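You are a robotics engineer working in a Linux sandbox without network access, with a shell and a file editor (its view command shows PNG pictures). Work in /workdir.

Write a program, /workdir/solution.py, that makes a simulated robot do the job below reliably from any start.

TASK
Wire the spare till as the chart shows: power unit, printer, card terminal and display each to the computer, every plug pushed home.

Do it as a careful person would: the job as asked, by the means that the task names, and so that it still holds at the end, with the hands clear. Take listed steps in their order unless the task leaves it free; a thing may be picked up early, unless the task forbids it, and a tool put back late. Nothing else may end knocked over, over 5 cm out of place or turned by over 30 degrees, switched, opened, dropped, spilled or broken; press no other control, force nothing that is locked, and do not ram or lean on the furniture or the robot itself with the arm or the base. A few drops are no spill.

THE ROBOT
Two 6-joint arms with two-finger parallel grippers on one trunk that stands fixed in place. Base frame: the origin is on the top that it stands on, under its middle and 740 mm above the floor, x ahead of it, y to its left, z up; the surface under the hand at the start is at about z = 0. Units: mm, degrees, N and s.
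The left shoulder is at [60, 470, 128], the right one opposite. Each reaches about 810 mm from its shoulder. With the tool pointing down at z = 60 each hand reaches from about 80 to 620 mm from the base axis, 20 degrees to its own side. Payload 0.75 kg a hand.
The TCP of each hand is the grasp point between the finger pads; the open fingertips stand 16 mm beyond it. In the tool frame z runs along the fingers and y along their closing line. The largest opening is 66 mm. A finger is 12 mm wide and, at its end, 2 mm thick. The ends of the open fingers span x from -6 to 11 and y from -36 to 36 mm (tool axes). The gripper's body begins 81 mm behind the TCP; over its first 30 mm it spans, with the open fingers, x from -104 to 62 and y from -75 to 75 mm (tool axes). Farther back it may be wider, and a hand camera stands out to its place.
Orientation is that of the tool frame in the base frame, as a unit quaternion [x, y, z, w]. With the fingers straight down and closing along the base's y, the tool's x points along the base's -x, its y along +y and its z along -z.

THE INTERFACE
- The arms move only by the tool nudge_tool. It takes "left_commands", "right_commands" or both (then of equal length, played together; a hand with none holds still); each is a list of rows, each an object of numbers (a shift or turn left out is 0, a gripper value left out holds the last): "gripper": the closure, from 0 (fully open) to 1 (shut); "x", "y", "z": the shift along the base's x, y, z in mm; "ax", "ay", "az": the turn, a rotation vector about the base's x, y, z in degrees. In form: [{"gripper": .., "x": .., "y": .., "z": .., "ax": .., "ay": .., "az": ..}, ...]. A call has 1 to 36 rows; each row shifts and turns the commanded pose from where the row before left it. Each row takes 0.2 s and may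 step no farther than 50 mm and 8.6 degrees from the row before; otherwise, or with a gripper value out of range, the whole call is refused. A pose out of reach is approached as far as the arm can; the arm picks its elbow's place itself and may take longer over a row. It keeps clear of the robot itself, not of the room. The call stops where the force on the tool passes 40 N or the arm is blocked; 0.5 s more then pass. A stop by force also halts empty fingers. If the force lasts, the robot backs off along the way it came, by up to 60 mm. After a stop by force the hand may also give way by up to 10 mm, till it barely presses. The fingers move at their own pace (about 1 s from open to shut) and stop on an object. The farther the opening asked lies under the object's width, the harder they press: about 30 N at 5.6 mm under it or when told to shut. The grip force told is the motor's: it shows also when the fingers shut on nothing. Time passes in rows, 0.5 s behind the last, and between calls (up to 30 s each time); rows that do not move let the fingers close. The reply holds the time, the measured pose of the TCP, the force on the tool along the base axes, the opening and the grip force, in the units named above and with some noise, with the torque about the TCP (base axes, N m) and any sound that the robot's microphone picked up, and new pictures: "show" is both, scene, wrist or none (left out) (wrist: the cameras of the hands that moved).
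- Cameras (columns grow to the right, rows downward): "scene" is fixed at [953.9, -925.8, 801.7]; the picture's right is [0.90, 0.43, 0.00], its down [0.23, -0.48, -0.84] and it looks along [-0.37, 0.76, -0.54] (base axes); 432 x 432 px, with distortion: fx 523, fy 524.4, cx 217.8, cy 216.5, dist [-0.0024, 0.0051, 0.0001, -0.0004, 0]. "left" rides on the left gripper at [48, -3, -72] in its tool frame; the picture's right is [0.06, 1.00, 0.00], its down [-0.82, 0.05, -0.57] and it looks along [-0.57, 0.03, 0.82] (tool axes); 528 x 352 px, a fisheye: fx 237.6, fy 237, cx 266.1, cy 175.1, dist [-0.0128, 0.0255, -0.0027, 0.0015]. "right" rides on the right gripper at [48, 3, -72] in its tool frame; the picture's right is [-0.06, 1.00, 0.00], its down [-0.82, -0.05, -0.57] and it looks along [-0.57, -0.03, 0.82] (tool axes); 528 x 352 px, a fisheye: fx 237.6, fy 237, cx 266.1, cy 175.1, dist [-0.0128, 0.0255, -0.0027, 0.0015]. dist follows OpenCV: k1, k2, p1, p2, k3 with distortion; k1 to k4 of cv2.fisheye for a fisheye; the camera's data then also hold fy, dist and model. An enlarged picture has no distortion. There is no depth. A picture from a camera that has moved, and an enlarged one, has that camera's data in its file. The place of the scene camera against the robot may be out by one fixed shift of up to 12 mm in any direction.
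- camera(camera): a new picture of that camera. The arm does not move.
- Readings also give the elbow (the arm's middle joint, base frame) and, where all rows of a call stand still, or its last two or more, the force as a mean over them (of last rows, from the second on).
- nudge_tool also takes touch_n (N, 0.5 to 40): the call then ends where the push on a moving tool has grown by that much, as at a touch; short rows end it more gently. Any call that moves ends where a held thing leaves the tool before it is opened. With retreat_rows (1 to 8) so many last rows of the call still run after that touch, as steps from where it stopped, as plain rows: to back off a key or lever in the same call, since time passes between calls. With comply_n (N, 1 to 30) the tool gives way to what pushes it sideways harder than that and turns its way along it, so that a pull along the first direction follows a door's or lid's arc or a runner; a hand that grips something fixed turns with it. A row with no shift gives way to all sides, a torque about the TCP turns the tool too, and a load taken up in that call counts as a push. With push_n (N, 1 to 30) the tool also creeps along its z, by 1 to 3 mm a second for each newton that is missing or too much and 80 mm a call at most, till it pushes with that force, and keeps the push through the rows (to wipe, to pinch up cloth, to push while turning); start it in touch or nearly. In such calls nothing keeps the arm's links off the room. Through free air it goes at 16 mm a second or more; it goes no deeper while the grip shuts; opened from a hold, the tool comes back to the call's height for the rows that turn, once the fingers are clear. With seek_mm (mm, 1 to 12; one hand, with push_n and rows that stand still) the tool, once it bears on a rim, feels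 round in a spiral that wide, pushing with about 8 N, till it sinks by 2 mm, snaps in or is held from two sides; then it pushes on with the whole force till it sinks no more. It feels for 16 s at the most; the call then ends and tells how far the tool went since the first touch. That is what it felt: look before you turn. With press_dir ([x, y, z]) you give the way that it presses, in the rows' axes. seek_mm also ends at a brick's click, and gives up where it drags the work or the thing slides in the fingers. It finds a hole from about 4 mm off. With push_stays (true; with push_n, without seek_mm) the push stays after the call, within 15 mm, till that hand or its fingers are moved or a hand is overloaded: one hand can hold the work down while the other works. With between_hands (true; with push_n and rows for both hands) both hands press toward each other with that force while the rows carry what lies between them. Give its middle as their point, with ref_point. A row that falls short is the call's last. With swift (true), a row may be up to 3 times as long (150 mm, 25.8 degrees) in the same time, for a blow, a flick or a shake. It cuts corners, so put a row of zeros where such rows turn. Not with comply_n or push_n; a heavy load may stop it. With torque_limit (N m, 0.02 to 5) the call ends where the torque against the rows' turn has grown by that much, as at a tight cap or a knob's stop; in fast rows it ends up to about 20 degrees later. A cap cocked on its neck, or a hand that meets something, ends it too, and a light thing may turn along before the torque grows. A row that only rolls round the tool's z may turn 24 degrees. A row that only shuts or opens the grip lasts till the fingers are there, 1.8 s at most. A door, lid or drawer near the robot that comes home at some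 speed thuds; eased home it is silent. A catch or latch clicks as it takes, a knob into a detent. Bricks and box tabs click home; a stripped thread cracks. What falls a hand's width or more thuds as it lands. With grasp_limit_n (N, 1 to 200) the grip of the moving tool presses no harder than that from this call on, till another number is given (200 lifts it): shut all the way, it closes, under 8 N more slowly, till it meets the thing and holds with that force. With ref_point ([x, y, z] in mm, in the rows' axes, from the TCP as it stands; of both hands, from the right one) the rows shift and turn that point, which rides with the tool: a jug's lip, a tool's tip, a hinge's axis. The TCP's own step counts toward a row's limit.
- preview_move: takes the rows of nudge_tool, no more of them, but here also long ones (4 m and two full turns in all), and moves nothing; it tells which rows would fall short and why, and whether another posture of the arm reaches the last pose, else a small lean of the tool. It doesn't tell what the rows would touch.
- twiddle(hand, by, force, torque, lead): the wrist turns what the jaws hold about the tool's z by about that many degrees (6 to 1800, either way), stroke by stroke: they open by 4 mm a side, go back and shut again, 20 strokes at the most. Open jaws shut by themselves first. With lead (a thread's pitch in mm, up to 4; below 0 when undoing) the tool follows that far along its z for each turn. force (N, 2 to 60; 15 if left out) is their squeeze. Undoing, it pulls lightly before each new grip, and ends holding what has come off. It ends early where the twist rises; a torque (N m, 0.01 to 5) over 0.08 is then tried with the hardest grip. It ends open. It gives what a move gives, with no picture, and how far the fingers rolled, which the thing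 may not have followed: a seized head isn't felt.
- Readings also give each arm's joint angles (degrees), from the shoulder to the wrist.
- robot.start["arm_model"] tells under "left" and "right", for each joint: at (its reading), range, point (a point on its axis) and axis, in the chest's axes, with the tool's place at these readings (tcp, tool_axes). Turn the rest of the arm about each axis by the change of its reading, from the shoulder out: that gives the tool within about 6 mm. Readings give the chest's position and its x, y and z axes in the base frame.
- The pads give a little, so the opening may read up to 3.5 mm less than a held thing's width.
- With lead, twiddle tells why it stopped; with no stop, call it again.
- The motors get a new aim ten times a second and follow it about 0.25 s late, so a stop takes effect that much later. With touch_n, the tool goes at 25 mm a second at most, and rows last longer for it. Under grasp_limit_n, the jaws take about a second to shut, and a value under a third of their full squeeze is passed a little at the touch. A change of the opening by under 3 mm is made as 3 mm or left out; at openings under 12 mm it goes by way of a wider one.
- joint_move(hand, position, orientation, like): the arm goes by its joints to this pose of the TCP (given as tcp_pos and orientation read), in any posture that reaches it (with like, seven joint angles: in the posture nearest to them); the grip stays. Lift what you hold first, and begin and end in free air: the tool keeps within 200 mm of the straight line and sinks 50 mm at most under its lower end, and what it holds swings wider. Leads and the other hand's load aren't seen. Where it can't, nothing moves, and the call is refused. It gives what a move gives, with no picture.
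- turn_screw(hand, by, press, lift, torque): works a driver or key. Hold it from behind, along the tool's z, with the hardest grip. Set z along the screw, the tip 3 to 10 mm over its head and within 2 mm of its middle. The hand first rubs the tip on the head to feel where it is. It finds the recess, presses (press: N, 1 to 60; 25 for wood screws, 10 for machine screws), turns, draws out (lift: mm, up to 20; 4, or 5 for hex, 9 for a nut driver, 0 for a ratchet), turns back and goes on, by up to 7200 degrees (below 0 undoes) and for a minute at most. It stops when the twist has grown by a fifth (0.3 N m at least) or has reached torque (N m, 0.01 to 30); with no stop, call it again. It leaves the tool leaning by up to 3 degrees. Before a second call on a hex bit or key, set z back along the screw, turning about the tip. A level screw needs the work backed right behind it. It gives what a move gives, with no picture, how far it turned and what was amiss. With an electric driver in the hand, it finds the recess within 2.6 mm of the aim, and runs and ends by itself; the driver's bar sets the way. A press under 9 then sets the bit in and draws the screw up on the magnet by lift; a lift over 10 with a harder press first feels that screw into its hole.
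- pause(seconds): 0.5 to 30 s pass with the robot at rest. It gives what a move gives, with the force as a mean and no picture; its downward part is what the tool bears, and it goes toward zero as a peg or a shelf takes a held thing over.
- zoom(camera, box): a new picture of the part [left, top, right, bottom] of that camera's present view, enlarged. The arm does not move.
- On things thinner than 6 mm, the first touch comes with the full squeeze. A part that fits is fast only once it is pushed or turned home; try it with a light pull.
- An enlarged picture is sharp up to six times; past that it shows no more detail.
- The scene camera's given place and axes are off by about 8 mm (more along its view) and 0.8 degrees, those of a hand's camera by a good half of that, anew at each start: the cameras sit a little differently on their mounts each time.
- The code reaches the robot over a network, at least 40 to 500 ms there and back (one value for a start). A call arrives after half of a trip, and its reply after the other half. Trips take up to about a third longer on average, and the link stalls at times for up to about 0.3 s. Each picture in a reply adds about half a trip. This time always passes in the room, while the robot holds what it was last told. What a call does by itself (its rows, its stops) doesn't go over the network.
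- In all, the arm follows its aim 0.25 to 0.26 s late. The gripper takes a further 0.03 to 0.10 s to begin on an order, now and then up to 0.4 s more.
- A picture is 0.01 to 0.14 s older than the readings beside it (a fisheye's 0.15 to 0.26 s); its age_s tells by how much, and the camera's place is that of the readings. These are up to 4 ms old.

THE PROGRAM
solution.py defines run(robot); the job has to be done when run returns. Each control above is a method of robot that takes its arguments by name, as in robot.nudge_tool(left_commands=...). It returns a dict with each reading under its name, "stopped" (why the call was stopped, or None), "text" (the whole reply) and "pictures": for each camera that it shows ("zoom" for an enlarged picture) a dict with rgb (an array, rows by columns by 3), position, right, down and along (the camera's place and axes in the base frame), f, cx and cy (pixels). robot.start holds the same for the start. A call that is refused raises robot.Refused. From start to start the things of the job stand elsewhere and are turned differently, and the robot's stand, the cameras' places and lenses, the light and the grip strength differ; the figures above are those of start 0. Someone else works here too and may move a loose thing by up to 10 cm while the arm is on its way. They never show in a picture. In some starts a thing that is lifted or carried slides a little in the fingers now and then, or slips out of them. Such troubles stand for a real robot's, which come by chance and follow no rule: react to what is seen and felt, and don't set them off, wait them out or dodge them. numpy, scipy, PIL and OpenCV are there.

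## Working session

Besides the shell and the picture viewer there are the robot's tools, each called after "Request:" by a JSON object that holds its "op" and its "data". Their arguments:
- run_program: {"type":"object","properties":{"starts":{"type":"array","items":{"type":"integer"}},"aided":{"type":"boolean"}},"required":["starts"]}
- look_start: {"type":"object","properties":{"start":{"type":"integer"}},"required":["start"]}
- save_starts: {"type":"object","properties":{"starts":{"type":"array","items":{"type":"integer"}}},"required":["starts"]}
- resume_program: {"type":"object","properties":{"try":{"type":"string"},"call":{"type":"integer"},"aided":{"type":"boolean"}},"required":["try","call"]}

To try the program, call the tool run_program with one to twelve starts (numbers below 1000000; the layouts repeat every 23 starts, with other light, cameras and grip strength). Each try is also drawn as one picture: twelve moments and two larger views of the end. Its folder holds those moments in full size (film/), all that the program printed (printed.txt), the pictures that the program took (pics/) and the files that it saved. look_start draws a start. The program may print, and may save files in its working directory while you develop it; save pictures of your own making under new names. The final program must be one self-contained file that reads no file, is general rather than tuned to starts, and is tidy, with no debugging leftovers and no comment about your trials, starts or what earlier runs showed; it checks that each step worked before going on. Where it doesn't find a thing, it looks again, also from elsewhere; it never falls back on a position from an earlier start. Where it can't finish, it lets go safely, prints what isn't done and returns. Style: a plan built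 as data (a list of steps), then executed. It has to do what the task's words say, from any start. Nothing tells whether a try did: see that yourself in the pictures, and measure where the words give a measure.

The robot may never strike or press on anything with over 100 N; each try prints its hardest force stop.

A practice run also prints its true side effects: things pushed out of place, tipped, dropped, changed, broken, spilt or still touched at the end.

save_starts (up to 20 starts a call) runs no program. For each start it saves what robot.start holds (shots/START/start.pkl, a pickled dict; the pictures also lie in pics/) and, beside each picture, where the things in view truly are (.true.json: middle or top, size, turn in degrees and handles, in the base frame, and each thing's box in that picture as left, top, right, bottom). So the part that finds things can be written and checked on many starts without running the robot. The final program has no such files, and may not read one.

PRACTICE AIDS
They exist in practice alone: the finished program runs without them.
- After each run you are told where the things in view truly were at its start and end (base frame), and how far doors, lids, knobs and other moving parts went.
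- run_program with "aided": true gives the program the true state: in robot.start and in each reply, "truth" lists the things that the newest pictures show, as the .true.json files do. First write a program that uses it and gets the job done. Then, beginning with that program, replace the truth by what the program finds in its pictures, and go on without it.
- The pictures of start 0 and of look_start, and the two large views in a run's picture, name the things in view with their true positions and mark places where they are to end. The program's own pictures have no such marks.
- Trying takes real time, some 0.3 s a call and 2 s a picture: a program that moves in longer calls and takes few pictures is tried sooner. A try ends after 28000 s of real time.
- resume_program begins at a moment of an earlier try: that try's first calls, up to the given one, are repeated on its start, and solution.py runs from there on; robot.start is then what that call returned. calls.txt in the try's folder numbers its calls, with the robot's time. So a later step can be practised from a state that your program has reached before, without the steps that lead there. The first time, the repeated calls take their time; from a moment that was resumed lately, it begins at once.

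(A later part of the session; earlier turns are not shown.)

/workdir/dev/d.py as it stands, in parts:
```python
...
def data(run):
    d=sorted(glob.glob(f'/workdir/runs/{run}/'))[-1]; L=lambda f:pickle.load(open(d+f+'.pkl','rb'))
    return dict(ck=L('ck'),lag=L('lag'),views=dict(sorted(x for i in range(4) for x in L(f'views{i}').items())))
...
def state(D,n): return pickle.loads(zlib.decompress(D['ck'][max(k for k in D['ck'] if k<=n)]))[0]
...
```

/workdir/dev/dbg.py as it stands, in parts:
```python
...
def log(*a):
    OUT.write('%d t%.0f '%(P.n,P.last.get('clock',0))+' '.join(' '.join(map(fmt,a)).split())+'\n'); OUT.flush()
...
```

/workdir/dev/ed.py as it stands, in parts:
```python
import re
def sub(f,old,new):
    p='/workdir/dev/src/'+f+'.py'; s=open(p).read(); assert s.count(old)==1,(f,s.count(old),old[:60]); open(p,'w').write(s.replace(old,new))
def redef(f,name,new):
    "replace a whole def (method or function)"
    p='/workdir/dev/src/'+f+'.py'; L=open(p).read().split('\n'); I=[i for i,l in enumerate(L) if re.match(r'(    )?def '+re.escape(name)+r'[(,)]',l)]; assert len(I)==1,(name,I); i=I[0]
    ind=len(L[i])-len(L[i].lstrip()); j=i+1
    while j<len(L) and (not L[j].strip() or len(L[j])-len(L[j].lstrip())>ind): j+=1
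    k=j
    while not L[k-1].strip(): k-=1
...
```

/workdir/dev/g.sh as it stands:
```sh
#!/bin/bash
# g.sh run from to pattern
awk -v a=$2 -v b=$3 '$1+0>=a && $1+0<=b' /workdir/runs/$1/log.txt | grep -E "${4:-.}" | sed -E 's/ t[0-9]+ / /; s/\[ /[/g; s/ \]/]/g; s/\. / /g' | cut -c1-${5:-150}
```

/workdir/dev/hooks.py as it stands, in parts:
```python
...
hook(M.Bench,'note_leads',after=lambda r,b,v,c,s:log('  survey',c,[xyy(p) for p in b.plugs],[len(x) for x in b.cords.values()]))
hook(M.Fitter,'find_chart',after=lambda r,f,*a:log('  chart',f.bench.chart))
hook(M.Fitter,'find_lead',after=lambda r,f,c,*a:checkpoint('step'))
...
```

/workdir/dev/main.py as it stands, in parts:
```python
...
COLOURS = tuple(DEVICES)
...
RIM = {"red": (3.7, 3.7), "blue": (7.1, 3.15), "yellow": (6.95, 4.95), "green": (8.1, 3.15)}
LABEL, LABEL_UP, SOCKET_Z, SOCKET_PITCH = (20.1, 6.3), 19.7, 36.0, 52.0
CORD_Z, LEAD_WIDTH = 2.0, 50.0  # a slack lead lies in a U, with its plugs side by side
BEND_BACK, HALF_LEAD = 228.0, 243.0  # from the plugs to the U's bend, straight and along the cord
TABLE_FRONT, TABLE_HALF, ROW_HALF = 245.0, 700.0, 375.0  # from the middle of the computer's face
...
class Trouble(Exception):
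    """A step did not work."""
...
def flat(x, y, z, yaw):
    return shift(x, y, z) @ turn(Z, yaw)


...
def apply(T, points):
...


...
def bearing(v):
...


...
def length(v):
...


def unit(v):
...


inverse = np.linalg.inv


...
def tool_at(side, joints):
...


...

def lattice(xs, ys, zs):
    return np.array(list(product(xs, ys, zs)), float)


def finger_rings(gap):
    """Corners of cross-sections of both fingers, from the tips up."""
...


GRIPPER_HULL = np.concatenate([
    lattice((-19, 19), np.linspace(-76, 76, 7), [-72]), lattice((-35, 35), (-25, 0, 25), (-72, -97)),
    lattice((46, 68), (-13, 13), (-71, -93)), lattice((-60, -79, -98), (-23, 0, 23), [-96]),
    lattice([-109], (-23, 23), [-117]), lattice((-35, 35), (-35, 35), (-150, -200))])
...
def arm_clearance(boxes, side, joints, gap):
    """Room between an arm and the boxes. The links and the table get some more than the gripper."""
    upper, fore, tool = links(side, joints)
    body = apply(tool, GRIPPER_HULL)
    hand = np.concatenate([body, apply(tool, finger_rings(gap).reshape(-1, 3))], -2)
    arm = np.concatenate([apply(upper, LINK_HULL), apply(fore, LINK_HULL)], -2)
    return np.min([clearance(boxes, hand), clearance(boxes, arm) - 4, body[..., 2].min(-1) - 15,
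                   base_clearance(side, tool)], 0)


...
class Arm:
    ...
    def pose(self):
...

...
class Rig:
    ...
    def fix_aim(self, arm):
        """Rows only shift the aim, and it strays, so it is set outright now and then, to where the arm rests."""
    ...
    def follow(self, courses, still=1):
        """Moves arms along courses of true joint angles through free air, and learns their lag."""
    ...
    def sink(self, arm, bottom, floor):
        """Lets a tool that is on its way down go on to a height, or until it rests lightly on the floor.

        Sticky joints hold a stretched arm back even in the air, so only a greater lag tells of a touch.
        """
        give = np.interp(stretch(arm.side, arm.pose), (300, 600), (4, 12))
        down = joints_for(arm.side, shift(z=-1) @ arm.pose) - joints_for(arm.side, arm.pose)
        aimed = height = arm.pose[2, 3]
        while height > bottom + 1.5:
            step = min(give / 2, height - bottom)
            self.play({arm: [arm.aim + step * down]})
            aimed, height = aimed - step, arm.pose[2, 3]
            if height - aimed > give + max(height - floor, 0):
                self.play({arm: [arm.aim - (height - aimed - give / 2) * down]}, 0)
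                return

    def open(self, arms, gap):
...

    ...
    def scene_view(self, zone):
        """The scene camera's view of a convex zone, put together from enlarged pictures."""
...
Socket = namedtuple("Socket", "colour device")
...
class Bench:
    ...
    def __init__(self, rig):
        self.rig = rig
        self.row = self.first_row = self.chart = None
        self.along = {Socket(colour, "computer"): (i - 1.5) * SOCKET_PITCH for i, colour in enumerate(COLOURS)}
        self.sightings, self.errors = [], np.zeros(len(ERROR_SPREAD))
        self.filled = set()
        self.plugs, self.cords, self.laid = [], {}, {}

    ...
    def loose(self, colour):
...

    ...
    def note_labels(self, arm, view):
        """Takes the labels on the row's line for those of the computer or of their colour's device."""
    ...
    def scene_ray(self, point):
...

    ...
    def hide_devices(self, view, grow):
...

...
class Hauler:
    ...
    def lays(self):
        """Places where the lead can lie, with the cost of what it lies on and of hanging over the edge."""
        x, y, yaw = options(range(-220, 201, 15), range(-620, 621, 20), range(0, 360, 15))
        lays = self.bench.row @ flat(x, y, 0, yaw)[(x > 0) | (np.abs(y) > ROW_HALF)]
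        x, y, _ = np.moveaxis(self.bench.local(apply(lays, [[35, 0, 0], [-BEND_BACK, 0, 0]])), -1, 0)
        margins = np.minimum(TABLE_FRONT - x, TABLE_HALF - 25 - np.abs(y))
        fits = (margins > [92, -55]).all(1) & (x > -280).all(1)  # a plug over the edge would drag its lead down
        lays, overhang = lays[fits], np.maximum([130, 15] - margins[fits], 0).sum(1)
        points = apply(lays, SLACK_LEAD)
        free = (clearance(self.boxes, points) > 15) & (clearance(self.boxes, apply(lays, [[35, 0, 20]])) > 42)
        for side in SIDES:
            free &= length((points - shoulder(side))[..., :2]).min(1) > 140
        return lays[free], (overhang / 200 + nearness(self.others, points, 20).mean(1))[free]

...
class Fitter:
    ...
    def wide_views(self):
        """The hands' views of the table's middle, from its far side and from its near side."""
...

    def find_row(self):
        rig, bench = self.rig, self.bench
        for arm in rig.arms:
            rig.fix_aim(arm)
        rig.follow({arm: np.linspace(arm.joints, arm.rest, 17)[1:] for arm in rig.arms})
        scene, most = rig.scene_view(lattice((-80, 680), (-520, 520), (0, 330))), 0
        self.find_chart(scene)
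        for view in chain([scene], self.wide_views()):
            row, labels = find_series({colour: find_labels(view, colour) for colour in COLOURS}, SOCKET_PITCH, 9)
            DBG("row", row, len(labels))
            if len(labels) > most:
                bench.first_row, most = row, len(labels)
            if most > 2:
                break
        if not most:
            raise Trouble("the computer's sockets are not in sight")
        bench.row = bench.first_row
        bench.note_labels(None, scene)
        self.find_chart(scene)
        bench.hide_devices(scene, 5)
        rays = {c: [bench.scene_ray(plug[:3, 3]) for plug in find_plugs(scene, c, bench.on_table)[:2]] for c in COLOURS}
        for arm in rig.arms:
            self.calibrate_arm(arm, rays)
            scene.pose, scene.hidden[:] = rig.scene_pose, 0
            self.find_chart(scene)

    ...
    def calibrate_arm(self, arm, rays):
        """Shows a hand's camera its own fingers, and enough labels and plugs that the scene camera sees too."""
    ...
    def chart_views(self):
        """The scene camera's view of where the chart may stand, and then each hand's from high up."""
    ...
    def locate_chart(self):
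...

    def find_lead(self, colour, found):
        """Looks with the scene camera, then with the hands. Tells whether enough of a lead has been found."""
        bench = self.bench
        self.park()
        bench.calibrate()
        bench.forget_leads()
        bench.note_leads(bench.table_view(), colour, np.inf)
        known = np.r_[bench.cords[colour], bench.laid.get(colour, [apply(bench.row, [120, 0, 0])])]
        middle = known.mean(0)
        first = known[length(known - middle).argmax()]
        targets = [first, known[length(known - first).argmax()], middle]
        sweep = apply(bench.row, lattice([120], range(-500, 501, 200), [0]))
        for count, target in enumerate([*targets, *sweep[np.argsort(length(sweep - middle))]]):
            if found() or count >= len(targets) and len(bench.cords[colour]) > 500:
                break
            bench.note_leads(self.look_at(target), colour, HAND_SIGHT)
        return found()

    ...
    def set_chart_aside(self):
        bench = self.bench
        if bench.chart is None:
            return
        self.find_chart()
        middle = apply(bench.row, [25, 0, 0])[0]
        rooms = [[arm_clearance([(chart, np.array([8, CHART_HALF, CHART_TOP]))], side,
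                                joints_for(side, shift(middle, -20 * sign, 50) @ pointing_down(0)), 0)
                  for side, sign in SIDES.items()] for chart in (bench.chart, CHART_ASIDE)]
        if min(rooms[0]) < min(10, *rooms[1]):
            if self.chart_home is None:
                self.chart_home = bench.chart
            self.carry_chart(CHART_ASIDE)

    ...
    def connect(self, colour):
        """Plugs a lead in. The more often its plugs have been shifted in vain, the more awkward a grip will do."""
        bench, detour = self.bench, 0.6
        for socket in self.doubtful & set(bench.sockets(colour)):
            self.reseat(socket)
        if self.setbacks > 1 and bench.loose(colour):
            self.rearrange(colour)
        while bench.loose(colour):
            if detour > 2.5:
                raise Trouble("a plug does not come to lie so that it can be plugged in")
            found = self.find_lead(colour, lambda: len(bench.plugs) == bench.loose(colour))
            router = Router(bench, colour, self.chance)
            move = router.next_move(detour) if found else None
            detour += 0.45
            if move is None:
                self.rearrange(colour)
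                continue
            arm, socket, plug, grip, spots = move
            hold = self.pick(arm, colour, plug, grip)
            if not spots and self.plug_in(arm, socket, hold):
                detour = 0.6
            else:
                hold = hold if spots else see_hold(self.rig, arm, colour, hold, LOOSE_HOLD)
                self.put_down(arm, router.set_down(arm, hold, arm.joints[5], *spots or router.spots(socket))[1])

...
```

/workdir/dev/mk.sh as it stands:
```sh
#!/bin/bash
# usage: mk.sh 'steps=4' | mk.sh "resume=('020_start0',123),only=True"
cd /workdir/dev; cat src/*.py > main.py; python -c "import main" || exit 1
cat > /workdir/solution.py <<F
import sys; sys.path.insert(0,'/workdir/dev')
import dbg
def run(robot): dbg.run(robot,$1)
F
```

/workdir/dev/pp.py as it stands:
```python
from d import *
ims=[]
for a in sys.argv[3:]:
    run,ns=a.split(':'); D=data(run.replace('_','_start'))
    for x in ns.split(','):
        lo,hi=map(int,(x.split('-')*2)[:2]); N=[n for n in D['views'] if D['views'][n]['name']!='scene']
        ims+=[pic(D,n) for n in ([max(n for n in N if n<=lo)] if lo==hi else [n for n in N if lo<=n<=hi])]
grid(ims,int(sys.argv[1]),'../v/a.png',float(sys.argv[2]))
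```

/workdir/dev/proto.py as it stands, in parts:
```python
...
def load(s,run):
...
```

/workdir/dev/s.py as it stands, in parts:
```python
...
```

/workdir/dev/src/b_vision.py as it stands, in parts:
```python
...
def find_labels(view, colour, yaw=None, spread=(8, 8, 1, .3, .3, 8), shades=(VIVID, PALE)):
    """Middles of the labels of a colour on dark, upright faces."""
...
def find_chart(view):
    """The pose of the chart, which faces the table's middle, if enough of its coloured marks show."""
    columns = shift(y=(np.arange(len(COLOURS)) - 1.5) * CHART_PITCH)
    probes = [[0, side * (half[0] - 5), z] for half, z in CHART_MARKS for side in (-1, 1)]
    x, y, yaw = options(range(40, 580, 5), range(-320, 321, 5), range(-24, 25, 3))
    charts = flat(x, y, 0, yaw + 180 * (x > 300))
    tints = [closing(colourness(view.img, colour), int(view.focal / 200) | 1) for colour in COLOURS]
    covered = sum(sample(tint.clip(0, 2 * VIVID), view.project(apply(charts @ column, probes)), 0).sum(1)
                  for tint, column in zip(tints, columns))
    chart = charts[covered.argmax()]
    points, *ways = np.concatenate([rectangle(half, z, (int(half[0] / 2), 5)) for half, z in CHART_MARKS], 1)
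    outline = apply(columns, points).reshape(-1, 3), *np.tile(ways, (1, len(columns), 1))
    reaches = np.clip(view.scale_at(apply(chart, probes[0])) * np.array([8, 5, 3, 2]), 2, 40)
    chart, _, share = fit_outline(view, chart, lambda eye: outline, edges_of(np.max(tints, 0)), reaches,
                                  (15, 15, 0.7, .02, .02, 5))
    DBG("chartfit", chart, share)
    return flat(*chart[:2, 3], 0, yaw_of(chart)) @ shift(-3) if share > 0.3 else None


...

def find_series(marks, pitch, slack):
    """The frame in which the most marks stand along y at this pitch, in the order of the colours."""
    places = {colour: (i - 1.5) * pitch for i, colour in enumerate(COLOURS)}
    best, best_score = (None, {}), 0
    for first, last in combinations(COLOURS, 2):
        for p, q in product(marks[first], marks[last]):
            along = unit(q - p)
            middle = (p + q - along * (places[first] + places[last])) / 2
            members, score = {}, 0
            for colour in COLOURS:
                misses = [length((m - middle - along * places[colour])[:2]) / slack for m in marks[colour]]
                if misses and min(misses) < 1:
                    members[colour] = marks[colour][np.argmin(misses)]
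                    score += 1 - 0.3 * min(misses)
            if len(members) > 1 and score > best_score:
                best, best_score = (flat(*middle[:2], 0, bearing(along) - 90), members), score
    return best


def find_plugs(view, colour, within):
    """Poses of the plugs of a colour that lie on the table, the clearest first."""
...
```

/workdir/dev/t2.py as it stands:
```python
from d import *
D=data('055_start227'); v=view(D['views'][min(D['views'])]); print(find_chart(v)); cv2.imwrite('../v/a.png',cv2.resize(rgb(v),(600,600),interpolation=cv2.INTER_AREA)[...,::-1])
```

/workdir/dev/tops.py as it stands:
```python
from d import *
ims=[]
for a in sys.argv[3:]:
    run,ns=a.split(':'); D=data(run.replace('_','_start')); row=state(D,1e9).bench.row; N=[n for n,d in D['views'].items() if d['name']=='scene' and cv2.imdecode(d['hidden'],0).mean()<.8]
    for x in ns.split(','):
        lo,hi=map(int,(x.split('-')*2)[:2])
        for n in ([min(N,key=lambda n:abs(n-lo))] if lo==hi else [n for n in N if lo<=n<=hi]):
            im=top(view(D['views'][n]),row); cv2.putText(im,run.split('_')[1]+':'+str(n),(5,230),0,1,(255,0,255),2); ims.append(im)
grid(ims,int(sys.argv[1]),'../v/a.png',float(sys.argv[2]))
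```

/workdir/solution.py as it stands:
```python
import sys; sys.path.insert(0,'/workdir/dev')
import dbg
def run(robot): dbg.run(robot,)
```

View /workdir/v/a.png

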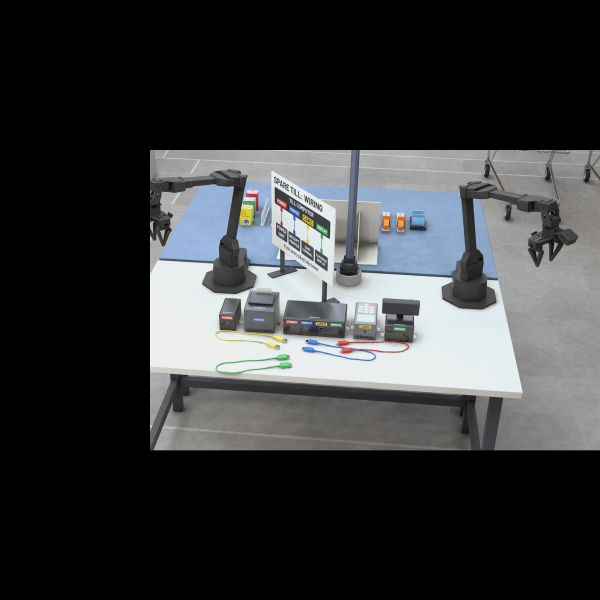

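```bash
cd /workdir/dev; cat > e.py <<'E'
from ed import *
sub('b_vision','options(range(40, 580, 5), range(-320, 321, 5), range(-24, 25, 3))','options(range(20, 580, 6), range(-320, 321, 6), range(-72, 73, 4))')
redef('e_grips','options','')
sub('a_base','''def lattice(xs, ys, zs):
    return np.array(list(product(xs, ys, zs)), float)


''','')
sub('a_base','''inverse = np.linalg.inv
''','''def lattice(*axes):
    return np.array(list(product(*axes)), float)


def options(*choices):
    return lattice(*choices).T


inverse = np.linalg.inv
''')
redef('b_vision','find_series','''
def find_computer(view):
    """The frame along whose y the most labels stand as they do on the computer, and how many do."""
    labels, best, best_score = {colour: find_labels(view, colour) for colour in COLOURS}, (None, 0), 0
    for first, last in combinations(COLOURS, 2):
        for p, q in product(labels[first], labels[last]):
            along = unit(q - p)
            middle = (p + q - along * (PORTS[first] + PORTS[last])) / 2
            misses = [min((length((label - middle - along * y)[:2]) for label in labels[colour]), default=np.inf)
                      for colour, y in PORTS.items()]
            scores = [1 - miss / 30 for miss in misses if miss < 9]
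            if len(scores) > 1 and sum(scores) > best_score:
                best, best_score = (flat(*middle[:2], 0, bearing(along) - 90), len(scores)), sum(scores)
    return best
''')
sub('a_base','LABEL, LABEL_UP, SOCKET_Z, SOCKET_PITCH = (20.1, 6.3), 19.7, 36.0, 52.0\n','''LABEL, LABEL_UP, SOCKET_Z = (20.1, 6.3), 19.7, 36.0
PORTS = dict(zip(COLOURS, (-78.0, -26.0, 26.0, 78.0)))  # the computer's sockets, along its face
''')
sub('d_bench','{Socket(colour, "computer"): (i - 1.5) * SOCKET_PITCH for i, colour in enumerate(COLOURS)}','{Socket(colour, "computer"): y for colour, y in PORTS.items()}')
redef('f_job','find_row','''
    def find_row(self):
        rig, bench = self.rig, self.bench
        for arm in rig.arms:
            rig.fix_aim(arm)
        rig.follow({arm: np.linspace(arm.joints, arm.rest, 17)[1:] for arm in rig.arms})
        scene, most = rig.scene_view(lattice((-80, 680), (-520, 520), (0, 330))), 0
        bench.chart = find_chart(scene)
        for row, labels in map(find_computer, chain([scene], self.wide_views())):
            DBG("row", row, labels)
            if labels > most:
                bench.first_row, most = row, labels
            if most > 2:
                break
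        if not most:
            raise Trouble("the computer's sockets are not in sight")
        bench.row = bench.first_row
        bench.note_labels(None, scene)
        bench.hide_devices(scene, 5)
        rays = {colour: [bench.scene_ray(plug[:3, 3]) for plug in find_plugs(scene, colour, bench.on_table)[:2]]
                for colour in COLOURS}
        for arm in rig.arms:
            self.calibrate_arm(arm, rays)
''')
sub('f_job','''        if bench.chart is None:
            return
        self.find_chart()
''','''        self.locate_chart()
''')
sub('f_job','''            self.find_chart()
            self.carry''','''            self.locate_chart()
            self.carry''')
sub('f_job','self.find_chart()','self.locate_chart()')
sub('e_grips','''        lays = self.bench.row @ flat(x, y, 0, yaw)[(x > 0) | (np.abs(y) > ROW_HALF)]
''','''        lays = self.bench.row @ flat(x, y, 0, yaw)
''')
sub('e_grips','''        fits = (margins > [92, -55]).all(1) & (x > -280).all(1)  # a plug over the edge would drag its lead down
''','''        fits = (margins > [92, -55]).all(1)  # a plug over the edge would drag its lead down
        fits &= (x > np.where(np.abs(y) > ROW_HALF, -280, 0)).all(1)
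''')
E
python e.py; sed -i "s/'find_chart'/'locate_chart'/" hooks.py; cat > xc.py <<'E'
for v in F.chart_views(): log('view',find_chart(v))
E
./mk.sh "steps=4,exp='xc.py'"; python t2.py; python tops.py 3 1.0 056_216:60,140,200,260,330,400,640,760,900,1440
```

```text
chartfit [[   0.64    0.77    0.     45.54]
 [  -0.77    0.64    0.   -243.99]
 [   0.     -0.      1.      1.18]
 [   0.      0.      0.      1.  ]] 0.44551282051282054
[[   0.64    0.77    0.     43.61]
 [  -0.77    0.64    0.   -241.69]
 [   0.      0.      1.      0.  ]
 [   0.      0.      0.      1.  ]]
```

View /workdir/v/a.png

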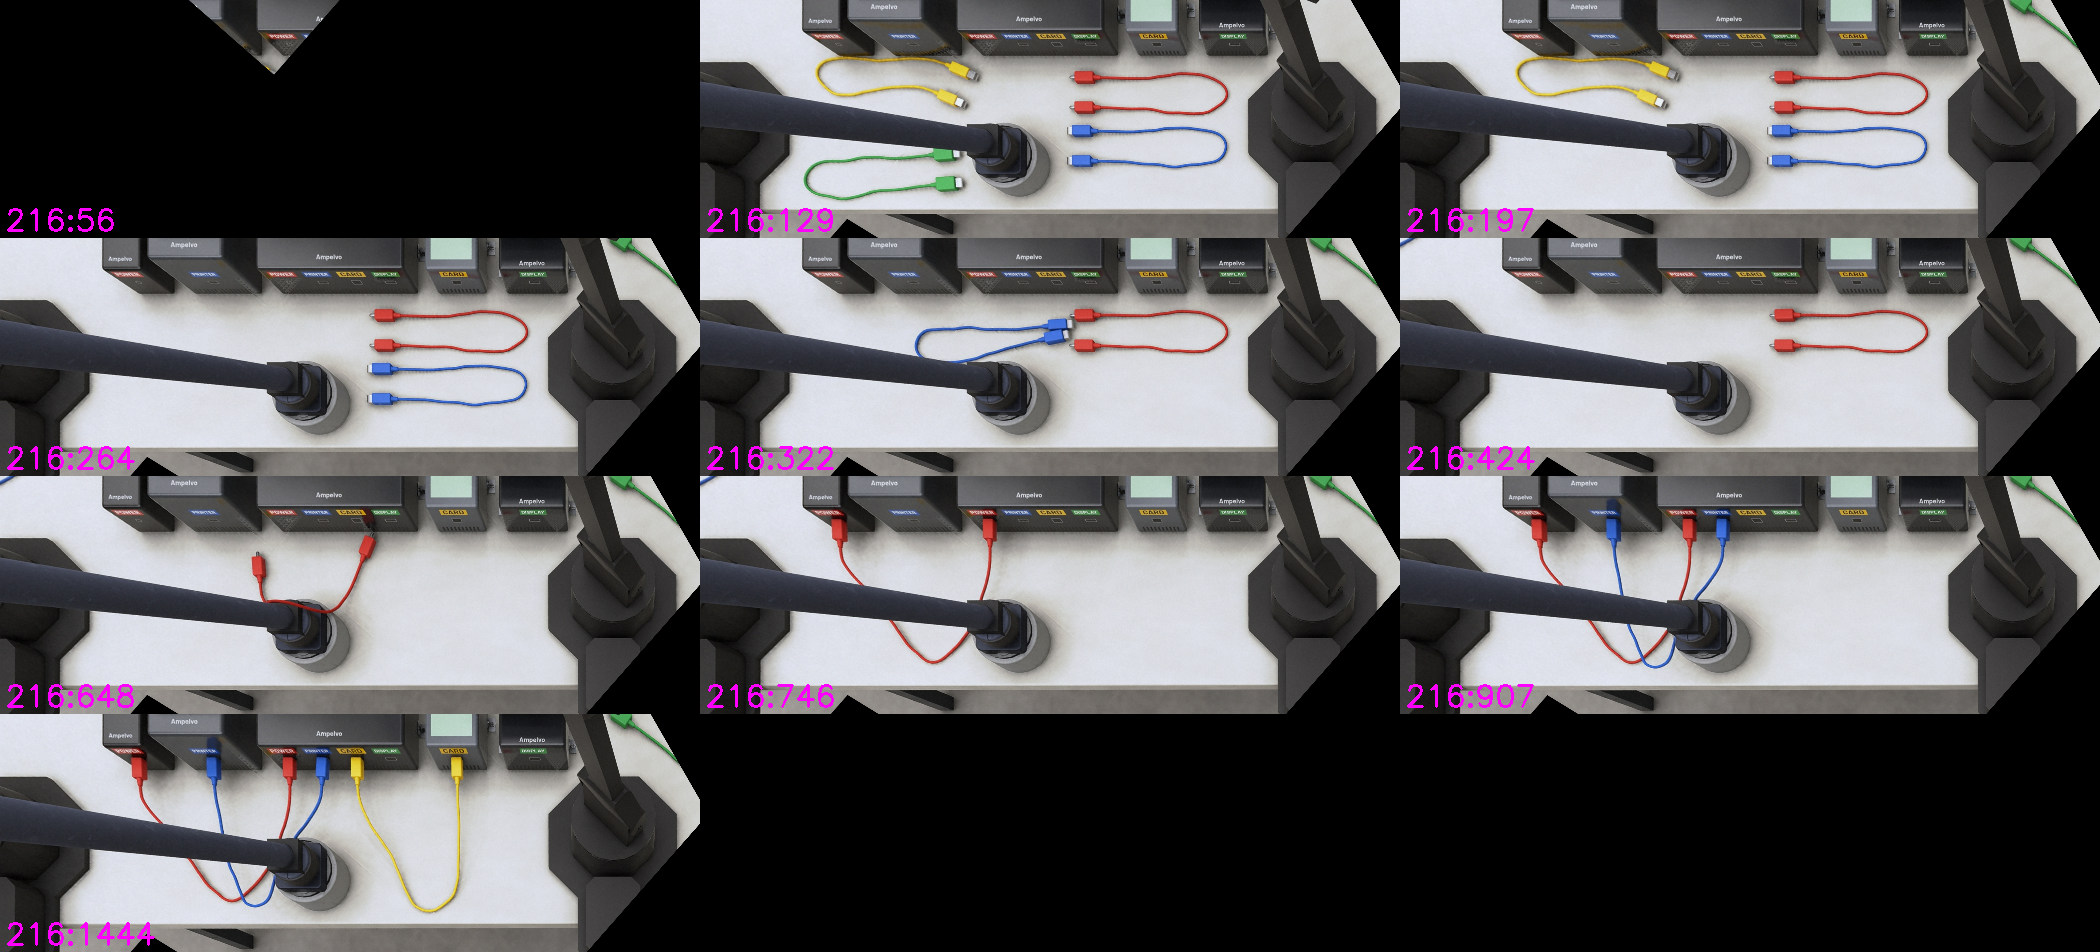

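Request:
{"op": "run_program", "data": {"starts": [244,227,216], "aided": true}}

```text
start 244: the program ran to its end; ended at 173 s after 108 calls; force stops 0; side effects: none; picture: runs/057_start244/film.png
truly, at the start (base frame, mm): red lead middle [464.0, 234.0, 3.0]; red plug middle [513.0, 122.0, 6.0], turned -153.0 degrees; red plug middle [470.0, 100.0, 6.0], turned -153.0 degrees; blue lead middle [553.0, 286.0, 3.0]; blue plug middle [606.0, 165.0, 6.0], turned -167.0 degrees; blue plug middle [559.0, 154.0, 6.0], turned -167.0 degrees; yellow lead middle [468.0, -149.0, 3.0]; yellow plug middle [533.0, -41.0, 6.0], turned -35.0 degrees; yellow plug middle [494.0, -14.0, 6.0], turned -35.0 degrees; green lead middle [593.0, -246.0, 3.0]; green plug middle [607.0, -114.0, 6.0], turned 5.0 degrees; green plug middle [559.0, -118.0, 6.0], turned 5.0 degrees; wiring chart middle [148.0, -89.0, 210.0], turned 87.0 degrees
truly, at the end (base frame, mm): red lead middle [464.0, 234.0, 3.0]; red plug middle [513.0, 122.0, 6.0], turned -153.0 degrees; red plug middle [470.0, 100.0, 6.0], turned -153.0 degrees; blue lead middle [553.0, 286.0, 3.0]; blue plug middle [606.0, 165.0, 6.0], turned -167.0 degrees; blue plug middle [559.0, 154.0, 6.0], turned -167.0 degrees; yellow lead middle [468.0, -149.0, 3.0]; yellow plug middle [533.0, -41.0, 6.0], turned -35.0 degrees; yellow plug middle [494.0, -14.0, 6.0], turned -35.0 degrees; green lead middle [593.0, -246.0, 3.0]; green plug middle [607.0, -114.0, 6.0], turned 5.0 degrees; green plug middle [559.0, -118.0, 6.0], turned 5.0 degrees

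start 227: the program ran to its end; ended at 140 s after 76 calls; force stops 0; side effects: none; picture: runs/057_start227/film.png
truly, at the start (base frame, mm): red lead middle [462.0, 140.0, 3.0]; red plug middle [508.0, 20.0, 6.0], turned -162.0 degrees; red plug middle [463.0, 5.0, 6.0], turned -162.0 degrees; blue lead middle [515.0, 24.0, 3.0]; blue plug middle [518.0, -108.0, 6.0], turned 171.0 degrees; blue plug middle [470.0, -100.0, 6.0], turned 171.0 degrees; yellow lead middle [458.0, -352.0, 3.0]; yellow plug middle [507.0, -235.0, 6.0], turned -25.0 degrees; yellow plug middle [463.0, -215.0, 6.0], turned -25.0 degrees; green lead middle [635.0, -311.0, 3.0]; green plug middle [621.0, -180.0, 6.0], turned 17.0 degrees; green plug middle [575.0, -193.0, 6.0], turned 17.0 degrees; wiring chart middle [83.0, -176.0, 210.0], turned 39.0 degrees
truly, at the end (base frame, mm): red lead middle [462.0, 140.0, 3.0]; red plug middle [508.0, 20.0, 6.0], turned -162.0 degrees; red plug middle [463.0, 5.0, 6.0], turned -162.0 degrees; blue lead middle [515.0, 24.0, 3.0]; blue plug middle [518.0, -108.0, 6.0], turned 171.0 degrees; blue plug middle [470.0, -100.0, 6.0], turned 171.0 degrees; yellow lead middle [458.0, -352.0, 3.0]; yellow plug middle [507.0, -235.0, 6.0], turned -25.0 degrees; yellow plug middle [463.0, -215.0, 6.0], turned -25.0 degrees; green lead middle [635.0, -311.0, 3.0]; green plug middle [621.0, -180.0, 6.0], turned 17.0 degrees; green plug middle [575.0, -193.0, 6.0], turned 17.0 degrees

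start 216: the program ran to its end; ended at 118 s after 97 calls; force stops 0; side effects: none; picture: runs/057_start216/film.png
truly, at the start (base frame, mm): red lead middle [115.0, -237.0, 3.0]; red plug middle [91.0, -107.0, 6.0], turned 0.0 degrees; red plug middle [139.0, -107.0, 6.0], turned 0.0 degrees; blue lead middle [29.0, -233.0, 3.0]; blue plug middle [5.0, -104.0, 6.0], turned 0.0 degrees; blue plug middle [53.0, -104.0, 6.0], turned 0.0 degrees; yellow lead middle [146.0, 227.0, 3.0]; yellow plug middle [105.0, 108.0, 6.0], turned 157.0 degrees; yellow plug middle [150.0, 89.0, 6.0], turned 157.0 degrees; green lead middle [-17.0, 244.0, 3.0]; green plug middle [-31.0, 113.0, 6.0], turned -175.0 degrees; green plug middle [17.0, 117.0, 6.0], turned -175.0 degrees; wiring chart middle [472.0, 43.0, 210.0], turned -88.0 degrees
truly, at the end (base frame, mm): red lead middle [115.0, -237.0, 3.0]; red plug middle [91.0, -107.0, 6.0], turned 0.0 degrees; red plug middle [139.0, -107.0, 6.0], turned 0.0 degrees; blue lead middle [29.0, -233.0, 3.0]; blue plug middle [5.0, -104.0, 6.0], turned 0.0 degrees; blue plug middle [53.0, -104.0, 6.0], turned 0.0 degrees; yellow lead middle [146.0, 227.0, 3.0]; yellow plug middle [105.0, 108.0, 6.0], turned 157.0 degrees; yellow plug middle [150.0, 89.0, 6.0], turned 157.0 degrees; green lead middle [-17.0, 244.0, 3.0]; green plug middle [-31.0, 113.0, 6.0], turned -175.0 degrees; green plug middle [17.0, 117.0, 6.0], turned -175.0 degrees
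```

```bash
cd /workdir/dev; for s in 244 227 216; do ./g.sh 057_start$s 1 200 'chartfit|PRINT|!|Trace' 150; echo; done; ./g.sh 056_start216 395 545 'HAUL|cord|pinched|!' 150 | head -24; ./g.sh 056_start216 1000 1120 'PLUG|hold|!|enter|push|withdraw' 190 | head -30; grep -n "base_clear" src/*.py
```

```text
15 chartfit [130.4 -121.1 4.9 -0.1 -0 -1.8] 0.41
55 chartfit [148.1 -93.9 2.5 -0 -0 -3.4] 0.71
73 chartfit [123.7 2.9 1.6 -0 -0 0.] 0.38
85 chartfit [123.6 2.7 1.5 -0 -0 0.] 0.36
89 chartfit [137.6 16.4 4.7 -0 -0 -0.9] 0.33
93 chartfit [114.7 22.2 1.8 0 -0 -0.8] 0.33
97 chartfit [135 12.7 6 0 -0 -0.9] 0.42
101 chartfit [117.1 16.5 2 0 0 -0.7] 0.31

9 chartfit [45.8 -243.9 1.1 -0 -0 -50.] 0.45
48 chartfit [86.9 -183.1 1.1 0 -0 -51.] 0.53
55 chartfit [87 -183.1 1.1 0 -0 -51.] 0.52
59 chartfit [265.9 -175.8 -1.1 0 -0 -13.5] 0.15
63 chartfit [558.6 -21.4 -1.8 -0 -0 131.1] 0.15
67 chartfit [276.4 -198.3 -2.4 0 -0 -13.4] 0.18
72 chartfit [83.3 -175 0.8 0 -0 -48.] 0.13

16 chartfit [472.9 49.5 6.2 -0 -0 -178.4] 0.72
57 chartfit [468.9 43 -1.8 0 -0 -178.5] 0.75
72 chartfit [469.4 43.3 -2.2 0 -0 -178.5] 0.75
76 chartfit [469.4 24.5 2 -0 0 -179.3] 0.48
80 chartfit [456.6 20.9 3 0 -0 -179.6] 0.47
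84 chartfit [461.1 38.8 6.9 0 -0 -177.9] 0.49
88 chartfit [465.7 43 -2.5 0 -0 -178.1] 0.46

409 pinched 0.00 [-0.1 -2.5 23.2] [0.5 -0.8 -4.1]
410 PRINT Setback in trying to lay the red lead before its sockets: the fingers did not get the cord alone
424 HAUL right red 2.25 0.73 [127.8 -326.1] [41 -90 -12.] to [129 110 89.] False
429 cord [0 0 0.] 0.87
443 pinched 0.00 [-0.6 -3.9 24.5] [0.1 1.4 -3.1]
457 pinched 0.00 [0.6 -1.2 20.2] [0.4 1.5 -4.5]
472 pinched 0.00 [0.5 -1.7 23.3] [0.1 1.4 -3.4]
473 PRINT Setback in trying to lay the red lead before its sockets: the fingers did not get the cord alone
487 HAUL right red 2.33 0.83 [127.8 -326.1] [41 -90 -12.] to [129 110 89.] False
492 cord [0 -2 0.] 0.87
511 pinched 0.00 [1 -0.9 44.] [1.1 2 -2.7]
526 pinched 0.00 [0.9 -1.4 24.4] [-0.4 0.4 -3.7]
541 pinched 0.00 [0.4 -0.4 23.1] [0.7 1 -4.4]
542 PRINT Setback in trying to lay the red lead before its sockets: the fingers did not get the cord alone
1001 hold [-10.8 -0 0.8 3.1 0.5 0.3] gap 14.80 ([127 -159 6 -9 90.] [139 -78 35 0 92.])
1008 enter 0 [2 0.4 0.]
1009 enter 3 [2.5 0 0.2]
1010 enter 6 [4.8 -0.2 0.1]
1011 push 12 [7 -0.7 0.4 0 -2.9 -0.2] [15.7 -12.3 -2.3] steady
1012 push 18 [8.2 -2 0.5 -0.1 -2.9 -0.8] [21.9 -23.4 -4.5] steady
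1013 ! stopped in row 3 (left hand): the arm was blocked; the commanded pose is now the measured one
1019 withdraw True [-62.9 -9.6 -2.3]
1022 hold [-10.5 0 0.7 3 0.3 1.] gap 14.80 ([124 -159 6 -10 90.] [128 -76 33 1 92.])
1024 hold [-10.5 0 0.7 3.1 0.4 1.] gap 14.80 ([124 -159 6 -10 90.] [123 -76 34 0 92.])
1027 hold [-10.4 0 0.5 2.9 0.3 1.] gap 14.80 ([124 -159 6 -10 90.] [133 -75 35 0 92.])
1030 hold [-10.4 0 0.6 2.9 0.2 1.] gap 14.80 ([124 -159 6 -10 90.] [139 -76 36 0 92.])
1034 enter 0 [2.1 -0.5 -0.1]
1035 enter 3 [2.8 -0.1 0.2]
1036 enter 6 [5.1 -0.2 0.1]
1037 push 8.00 [6.8 -0.1 0.2 0 -2.8 0.1] [8.8 0.8 3.2]
1038 push 8.00 [6.8 -0.1 0.3 0.2 -2.7 -0.2] [9 -5.1 -0.3]
1039 push 12.00 [7.3 -0.4 0.4 0 -2.9 -0.3] [9.1 26.8 0.]
1040 push 16.00 [9 -0.7 1.3 0.5 -3.3 -0.2] [20 -7.6 -1.8]
1041 push 16.00 [9.2 -0.7 1.6 0.3 -4.9 -0.1] [11.4 24.9 -0.4]
1042 ! stopped in row 2 (left hand): the arm was blocked; the commanded pose is now the measured one
1043 push 20.00 [9.7 -0.7 3.2 0.3 -7.9 -0.7] [-2.4 11 -1.6]
1044 push 14.00 [9.7 -1 3.5 -0.1 -7.9 -0.] [12.6 23.8 -0.6]
1045 push 18.00 [9.7 -1.6 3.7 0.1 -7.9 -0.6] [19.5 -14.1 -2.]
1046 ! stopped in row 2 (left hand): the arm was blocked; the commanded pose is now the measured one
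1047 push 20.50 [9.7 -0.6 3.2 0.3 -7.8 -0.4] [-2.6 12 -1.6]
1048 push 14.00 [9.7 -1 3.7 -0.1 -7.9 0.1] [13 24.8 -1.5]
1049 push 18.00 [9.8 -1.5 3.8 0.1 -7.9 -0.3] [19.3 -14.6 -1.6]
1050 ! stopped in row 2 (left hand): the arm was blocked; the commanded pose is now the measured one
1051 push 20.50 [10.1 -0.4 3.6 0.4 -7.2 -0.3] [-2 10.6 1.8]
src/a_base.py:237:def base_clearance(side, tool):
src/a_base.py:251:                   base_clearance(side, tool)], 0)
```

```bash
cd /workdir/dev; sed -i 's/shift(-3) if share > 0.3 else None/shift(-3) if share > 0.26 else None/' src/b_vision.py; python s.py '055*' | grep -o "^2[0-9]* \||[0-9]*:[^|]*[FBS][^|]*" | cut -c1-150 | tr '\n' ' '; for s in 237 238 242 227; do echo; echo == $s; grep -B7 " ! stopped" ../runs/055_start$s/log.txt | grep "HAUL\|cord\|pinched\|!\|PICK\|PUT\|LOOK" | cut -c1-130; done
```

```text
227  |11:l(478 plug is not where it was s)l(490 plug is not where it was s)LllF(564 stopped in row 2 (left han)LllI*22rrIw*12.00  228  229  237  |8:LRS(474 stopped in row 34 (right h)R  |10:?LF  |13:lI*20.00lIFwFFFFFF*18.00 968 t1389 1730 159 filled 8 238  |10:?LF  |11:lIF*22.50lrI*18  |13:lI*16.00lIFwF*20.00 898 t1263 1637 142 filled 8 240  |8:L?????????R(851 cord is not where it was s)?????????LF(943 fingers did not get cord a)???LF(987 stopped in row 7 (left han)?????????L(1061 fingers  |9:???????????L(1129 cord is not where it was s)???????????L(1198 cord is not where it was s)???LS(1244 stopped in row 8 (left han)?????????LF(1327 fi |11:???L(1662 fingers did not get cord a)???L(1725 fingers did not get cord a)L(1767 fingers did not get cord a)L CRASH main.py", line 754, in call re 241  242  |10:?LF  |13:lIFww(807 arm is kept off its course)llI*20.00lI*18 999 t1789 2042 162 filled 8 243  245  247  248  
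== 237
440 t665 pinched 2.50 [4.8 8.2 0.9] [ 0.9 1.7 13.7]
458 t698 HAUL right red 1.13 0.43 [504.6 2.3] [ 6.1 90. 0. ] to [ 541. -310. 120.] True
464 t727 cord [0. 0. 0.] 0.80
472 t736 pinched 2.30 [ 0.1 -0.4 1.7] [-6.7 -8.1 0.6]
474 t749 ! stopped in row 34 (right hand): the held thing left the tool; the commanded pose is now the measured one
611 t925 LOOK [238. 552. 2.]
615 t935 HAUL left yellow 3.10 0.20 [230.6 539.2] [-15.2 90. 0. ] to [509. 90. 240.] True
620 t949 cord [0. 2. 0.] 0.67
628 t958 ! stopped in row 2 (left hand): the force on the tool passed its limit at 44 N (the readings are from after the stop); th
895 t1305 ! stopped in row 4 (left hand): the force on the tool passed its limit at 40 N (the readings are from after the stop); t
906 t1318 ! stopped in row 2 (left hand): the force on the tool passed its limit at 40 N (the readings are from after the stop); t
909 t1321 ! stopped in row 2 (left hand): the force on the tool passed its limit at 40 N (the readings are from after the stop); t
912 t1324 ! stopped in row 2 (left hand): the force on the tool passed its limit at 40 N (the readings are from after the stop); t
915 t1328 ! stopped in row 2 (left hand): the force on the tool passed its limit at 40 N (the readings are from after the stop); t
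918 t1331 ! stopped in row 2 (left hand): the force on the tool passed its limit at 40 N (the readings are from after the stop); t
921 t1334 ! stopped in row 2 (left hand): the force on the tool passed its limit at 40 N (the readings are from after the stop); t

== 238
544 t813 LOOK [248.7 556.5 0. ]
548 t823 HAUL left yellow 3.18 0.15 [230.2 549.5] [-3.2 90. 0. ] to [513. 69. 240.] True
553 t837 cord [ 0. -2. 0.] 0.75
562 t847 ! stopped in row 2 (left hand): the force on the tool passed its limit at 50 N (the readings are from after the stop); th
616 t921 ! stopped in row 2 (left hand): the force on the tool passed its limit at 40 N (the readings are from after the stop); th
838 t1212 ! stopped in row 5 (left hand): the force on the tool passed its limit at 40 N (the readings are from after the stop); t
872 t1246 ! stopped in row 2 (left hand): the force on the tool passed its limit at 40 N (the readings are from after the stop); t

== 242
545 t1022 LOOK [245.1 557.9 0. ]
549 t1037 HAUL left yellow 2.98 0.12 [228.6 549. ] [ 3.7 90. 0. ] to [502. 73. 225.] True
554 t1054 cord [0. 0. 0.] 0.76
563 t1067 ! stopped in row 2 (left hand): the force on the tool passed its limit at 49 N (the readings are from after the stop); t
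793 t1450 ! stopped in row 4 (left hand): the force on the tool passed its limit at 40 N (the readings are from after the stop); t

== 227
539 t953 PUT left [492.1 -6.7 17.2 179.5 -25.3 -84.8]
552 t970 PICK left yellow [459. 30. 253.] [-9. 0. -4. 0. -9.]
564 t991 ! stopped in row 2 (left hand): the force on the tool passed its limit at 40 N (the readings are from after the stop); th
```

```bash
cd /workdir/dev; cat > t1.py <<'E'
from d import *
for run,a,b,side in (('055_start238',553,566,'left'),('055_start242',556,566,'left'),('055_start227',556,565,'left')):
    D=data(run); F=state(D,a); arm=[x for x in F.rig.arms if x.side==side][0]; print(run)
    for n,c,st,d in pickle.load(open(f'/workdir/runs/{run}/wr.pkl','rb')):
        if a<=n<=b: r,aim,f,mv,_=d[side]; print(n,c[:5],bool(st),tool_at(side,r+arm.offsets)[:3,3].round(1),tool_at(side,aim+arm.offsets)[:3,3].round(1),f[:3])
E
python t1.py; ./g.sh 055_start227 470 570 'PICK|PUT|HAUL|PRINT|plugfit|survey' 130 | head -24; python pp.py 4 .6 055_227:478,490,557,559
```

```text
055_start238
554 nudge False [232.3 551.3  38.1] [233.7 550.2  36.9] [0.4 1.  3.3]
555 nudge False [233.7 549.9  29.3] [233.5 550.   27.7] [0.6 1.3 2.4]
556 nudge False [233.  549.6  23.4] [232.8 550.8  21.5] [ 0.8 -0.3  2.5]
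557 nudge False [232.8 549.6  21.6] [233.1 550.6  20. ] [0.7 0.1 3.8]
558 nudge False [232.3 550.2  19.3] [233.1 550.6  18. ] [-0.3  0.6  3.3]
559 nudge False [232.  550.   17.7] [233.  550.6  16. ] [0.5 0.6 6.1]
560 nudge False [232.2 549.8  17.5] [232.9 550.5  14. ] [-6.8 -2.7 24.5]
561 nudge False [232.3 549.8  17.4] [232.8 550.5  12.1] [-10.8  -2.8  33.2]
562 nudge True [232.4 549.6  17.7] [232.7 550.4  10.1] [2.1 0.4 4.7]
563 nudge False [230.4 548.6  18.5] [232.5 549.6  21.8] [ 0.9  0.1 -3.8]
564 nudge False [229.9 548.3  19. ] [232.5 549.6  21.8] [-2.5 -0.7  1.1]
565 nudge False [318.  481.1 319.1] [318.6 479.9 323.1] [-3.  -0.4 -4.8]
566 nudge False [489.7  40.1 316. ] [489.4  38.8 324.5] [-7.4  7.2 -5.3]
055_start242
556 nudge False [231.6 551.6  29.4] [231.3 552.   29.5] [0.3 0.  3.4]
557 nudge False [231.1 551.7  22.7] [231.4 551.6  23.4] [1.3 0.3 3.8]
558 nudge False [231.1 551.7  21.1] [231.4 551.7  21.1] [0.2 0.9 3.2]
559 nudge False [231.5 551.9  18.7] [231.4 551.7  19.1] [0.5 1.2 2.6]
560 nudge False [231.3 551.9  17.6] [231.3 551.7  17.1] [-0.9 -0.8  9.1]
561 nudge False [231.3 551.8  17.5] [231.3 551.6  15.1] [-3.1 -2.1 18. ]
562 nudge False [231.4 551.7  17.2] [231.2 551.6  13.2] [-7.9 -3.4 33.1]
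563 nudge True [231.3 551.8  17.6] [231.1 551.6  11.2] [-0.1 -0.4  8.3]
564 nudge False [229.4 550.6  18.8] [231.4 551.8  22.6] [ 1.4  0.3 -4.5]
565 nudge False [229.4 550.4  19.1] [231.4 551.8  22.6] [ 1.3  0.9 -0.3]
566 nudge False [298.  465.3 317.8] [297.8 463.8 322.9] [-3.7  0.8 -5.3]
055_start227
556 nudge False [461.9  39.4  57.7] [460.6  37.   60.8] [-3.2  4.9  3.4]
558 nudge False [471.7  43.1  40.1] [462.9  36.9  36.6] [ 9.4 -5.8  9.8]
560 nudge False [474.6  43.1  32.2] [458.3  34.8  17.3] [12.5 -6.3 18.4]
561 nudge False [474.3  43.1  32.4] [454.4  34.   14.7] [ 17.1 -10.9  19.6]
562 nudge False [474.5  43.2  32.7] [451.4  34.6   5.6] [18.2 -9.9 26. ]
563 nudge False [474.9  43.4  33.3] [449.7  34.9   1.9] [ 23.4 -13.1  28.5]
564 nudge True [476.5  43.9  34.2] [448.1  35.3  -1.3] [-4.3  4.8 -2.3]
565 nudge False [482.4  49.6  34.9] [476.5  43.9  34.2] [-4.5  6.  -2.9]
473 survey yellow ([564 46 215.] [510 98 36.]) (548 576 1237 1258)
473 PICK left yellow [510 98 36.] [-2 0 25 -5 9.]
478 plugfit ([509.7 98.1 5.9 -0.7 -1.4 -143.5] 0.94 0.94)
478 PRINT Setback in trying to connect the card terminal: the plug is not where it was seen
485 survey yellow ([564 46 216.] [510 98 36.]) (546 575 1238 1253)
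485 PICK left yellow [510 98 36.] [-2 180 -25 -5 9.]
490 plugfit ([510 98.4 6.6 0.7 1 -143.] 0.80 0.80)
490 PRINT Setback in trying to connect the card terminal: the plug is not where it was seen
498 survey yellow ([564 46 215.] [510 98 36.]) (547 574 1236 1263)
498 HAUL left yellow 3.33 0.20 [677.8 243.7] [0.4 90 -12.] to [511 83 240.] True
524 survey yellow ([526 72 228.] [498 95 230.]) (547 574 1289 1257)
524 PICK left yellow [526 72 228.] [-2 180 25 5 18.]
529 plugfit ([526.4 72.3 5.9 -0.2 -1.6 -131.8] 0.94 0.94)
531 plugfit ([526.3 72.3 5.9 -0.6 -0.7 -131.6] 0.91 0.91)
539 plugfit ([522.4 73.6 33.2 3.9 0.5 -113.5] 0.73 0.51)
539 PUT left [492.1 -6.7 17.2 179.5 -25.3 -84.8]
552 survey yellow ([459 30 253.] [492 -15 251.]) (542 577 1336 1255)
552 PICK left yellow [459 30 253.] [-9 0 -4 0 -9.]
557 plugfit ([459.8 30.6 6.6 -0 1.6 -106.3] 0.90 0.90)
559 plugfit ([459.6 30.7 6.6 -0.5 0.7 -106.3] 0.87 0.87)
564 PRINT Setback in trying to connect the card terminal: stopped in row 2 (left hand): the force on the tool passed its limit at 
```

View /workdir/v/a.png

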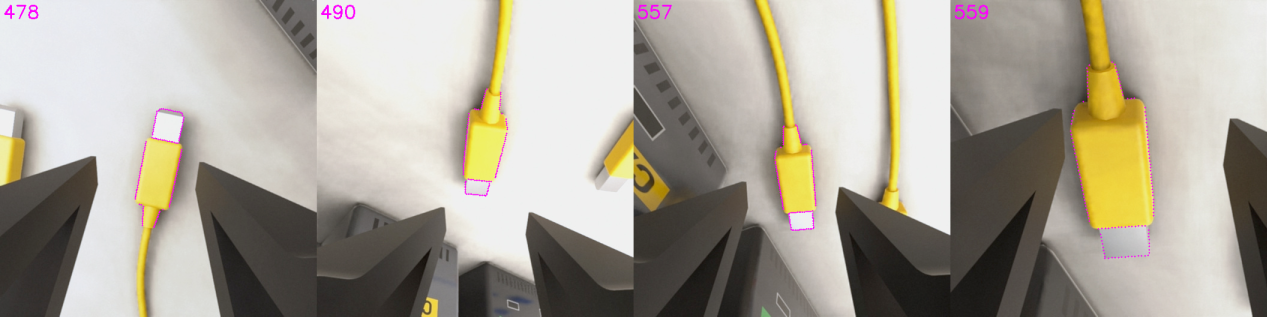

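```bash
cd /workdir/dev; cat > e.py <<'E'
from ed import *
sub('a_base','''    body = apply(tool, GRIPPER_HULL)
    hand = np.concatenate([body, apply(tool, finger_rings(gap).reshape(-1, 3))], -2)
''','''    body, rings = apply(tool, GRIPPER_HULL), finger_rings(gap)
    backs = np.linspace(rings[:, 5:, 1], rings[:, 5:, 3], 6)[1:-1]
    hand = np.concatenate([body, apply(tool, rings.reshape(-1, 3)), apply(tool, backs.reshape(-1, 3))], -2)
''')
sub('c_rig','''        aimed = height = arm.pose[2, 3]
''','''        aimed = height = arm.pose[2, 3]
        drag = arm.force[2]
''')
sub('c_rig','''give + max(height - floor, 0):
''','''give + max(height - floor, 0) or arm.force[2] > drag + 12 + give:
''')
sub('f_job','''    def find_lead(self, colour, found):''','''    def find_lead(self, colour, found, from_close=False):''')
sub('f_job','''colour, np.inf)
        known =''','''colour, np.inf)
        if from_close:
            bench.plugs = []
        known =''')
sub('f_job','lambda: len(bench.plugs) == bench.loose(colour))','lambda: len(bench.plugs) == bench.loose(colour), self.setbacks == 1)')
E
python e.py; ./mk.sh ''; awk 'length>120 && !/DBG/{print FILENAME":"FNR": "length}' src/*.py | tr '\n' ' '; python -m pyflakes main.py | grep -v DBG
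```

```text
src/b_vision.py:324: 122 src/c_rig.py:35: 126 src/d_bench.py:55: 122 src/d_bench.py:206: 128 src/d_bench.py:244: 123 src/e_grips.py:133: 125 src/e_grips.py:153: 124 src/e_grips.py:375: 126 src/e_grips.py:382: 121 src/f_job.py:6: 128 src/f_job.py:88: 122 src/f_job.py:200: 123 src/f_job.py:220: 125 src/f_job.py:417: 124 src/f_job.py:447: 121 src/f_job.py:714: 121 
python3.13: No module named pyflakes
```

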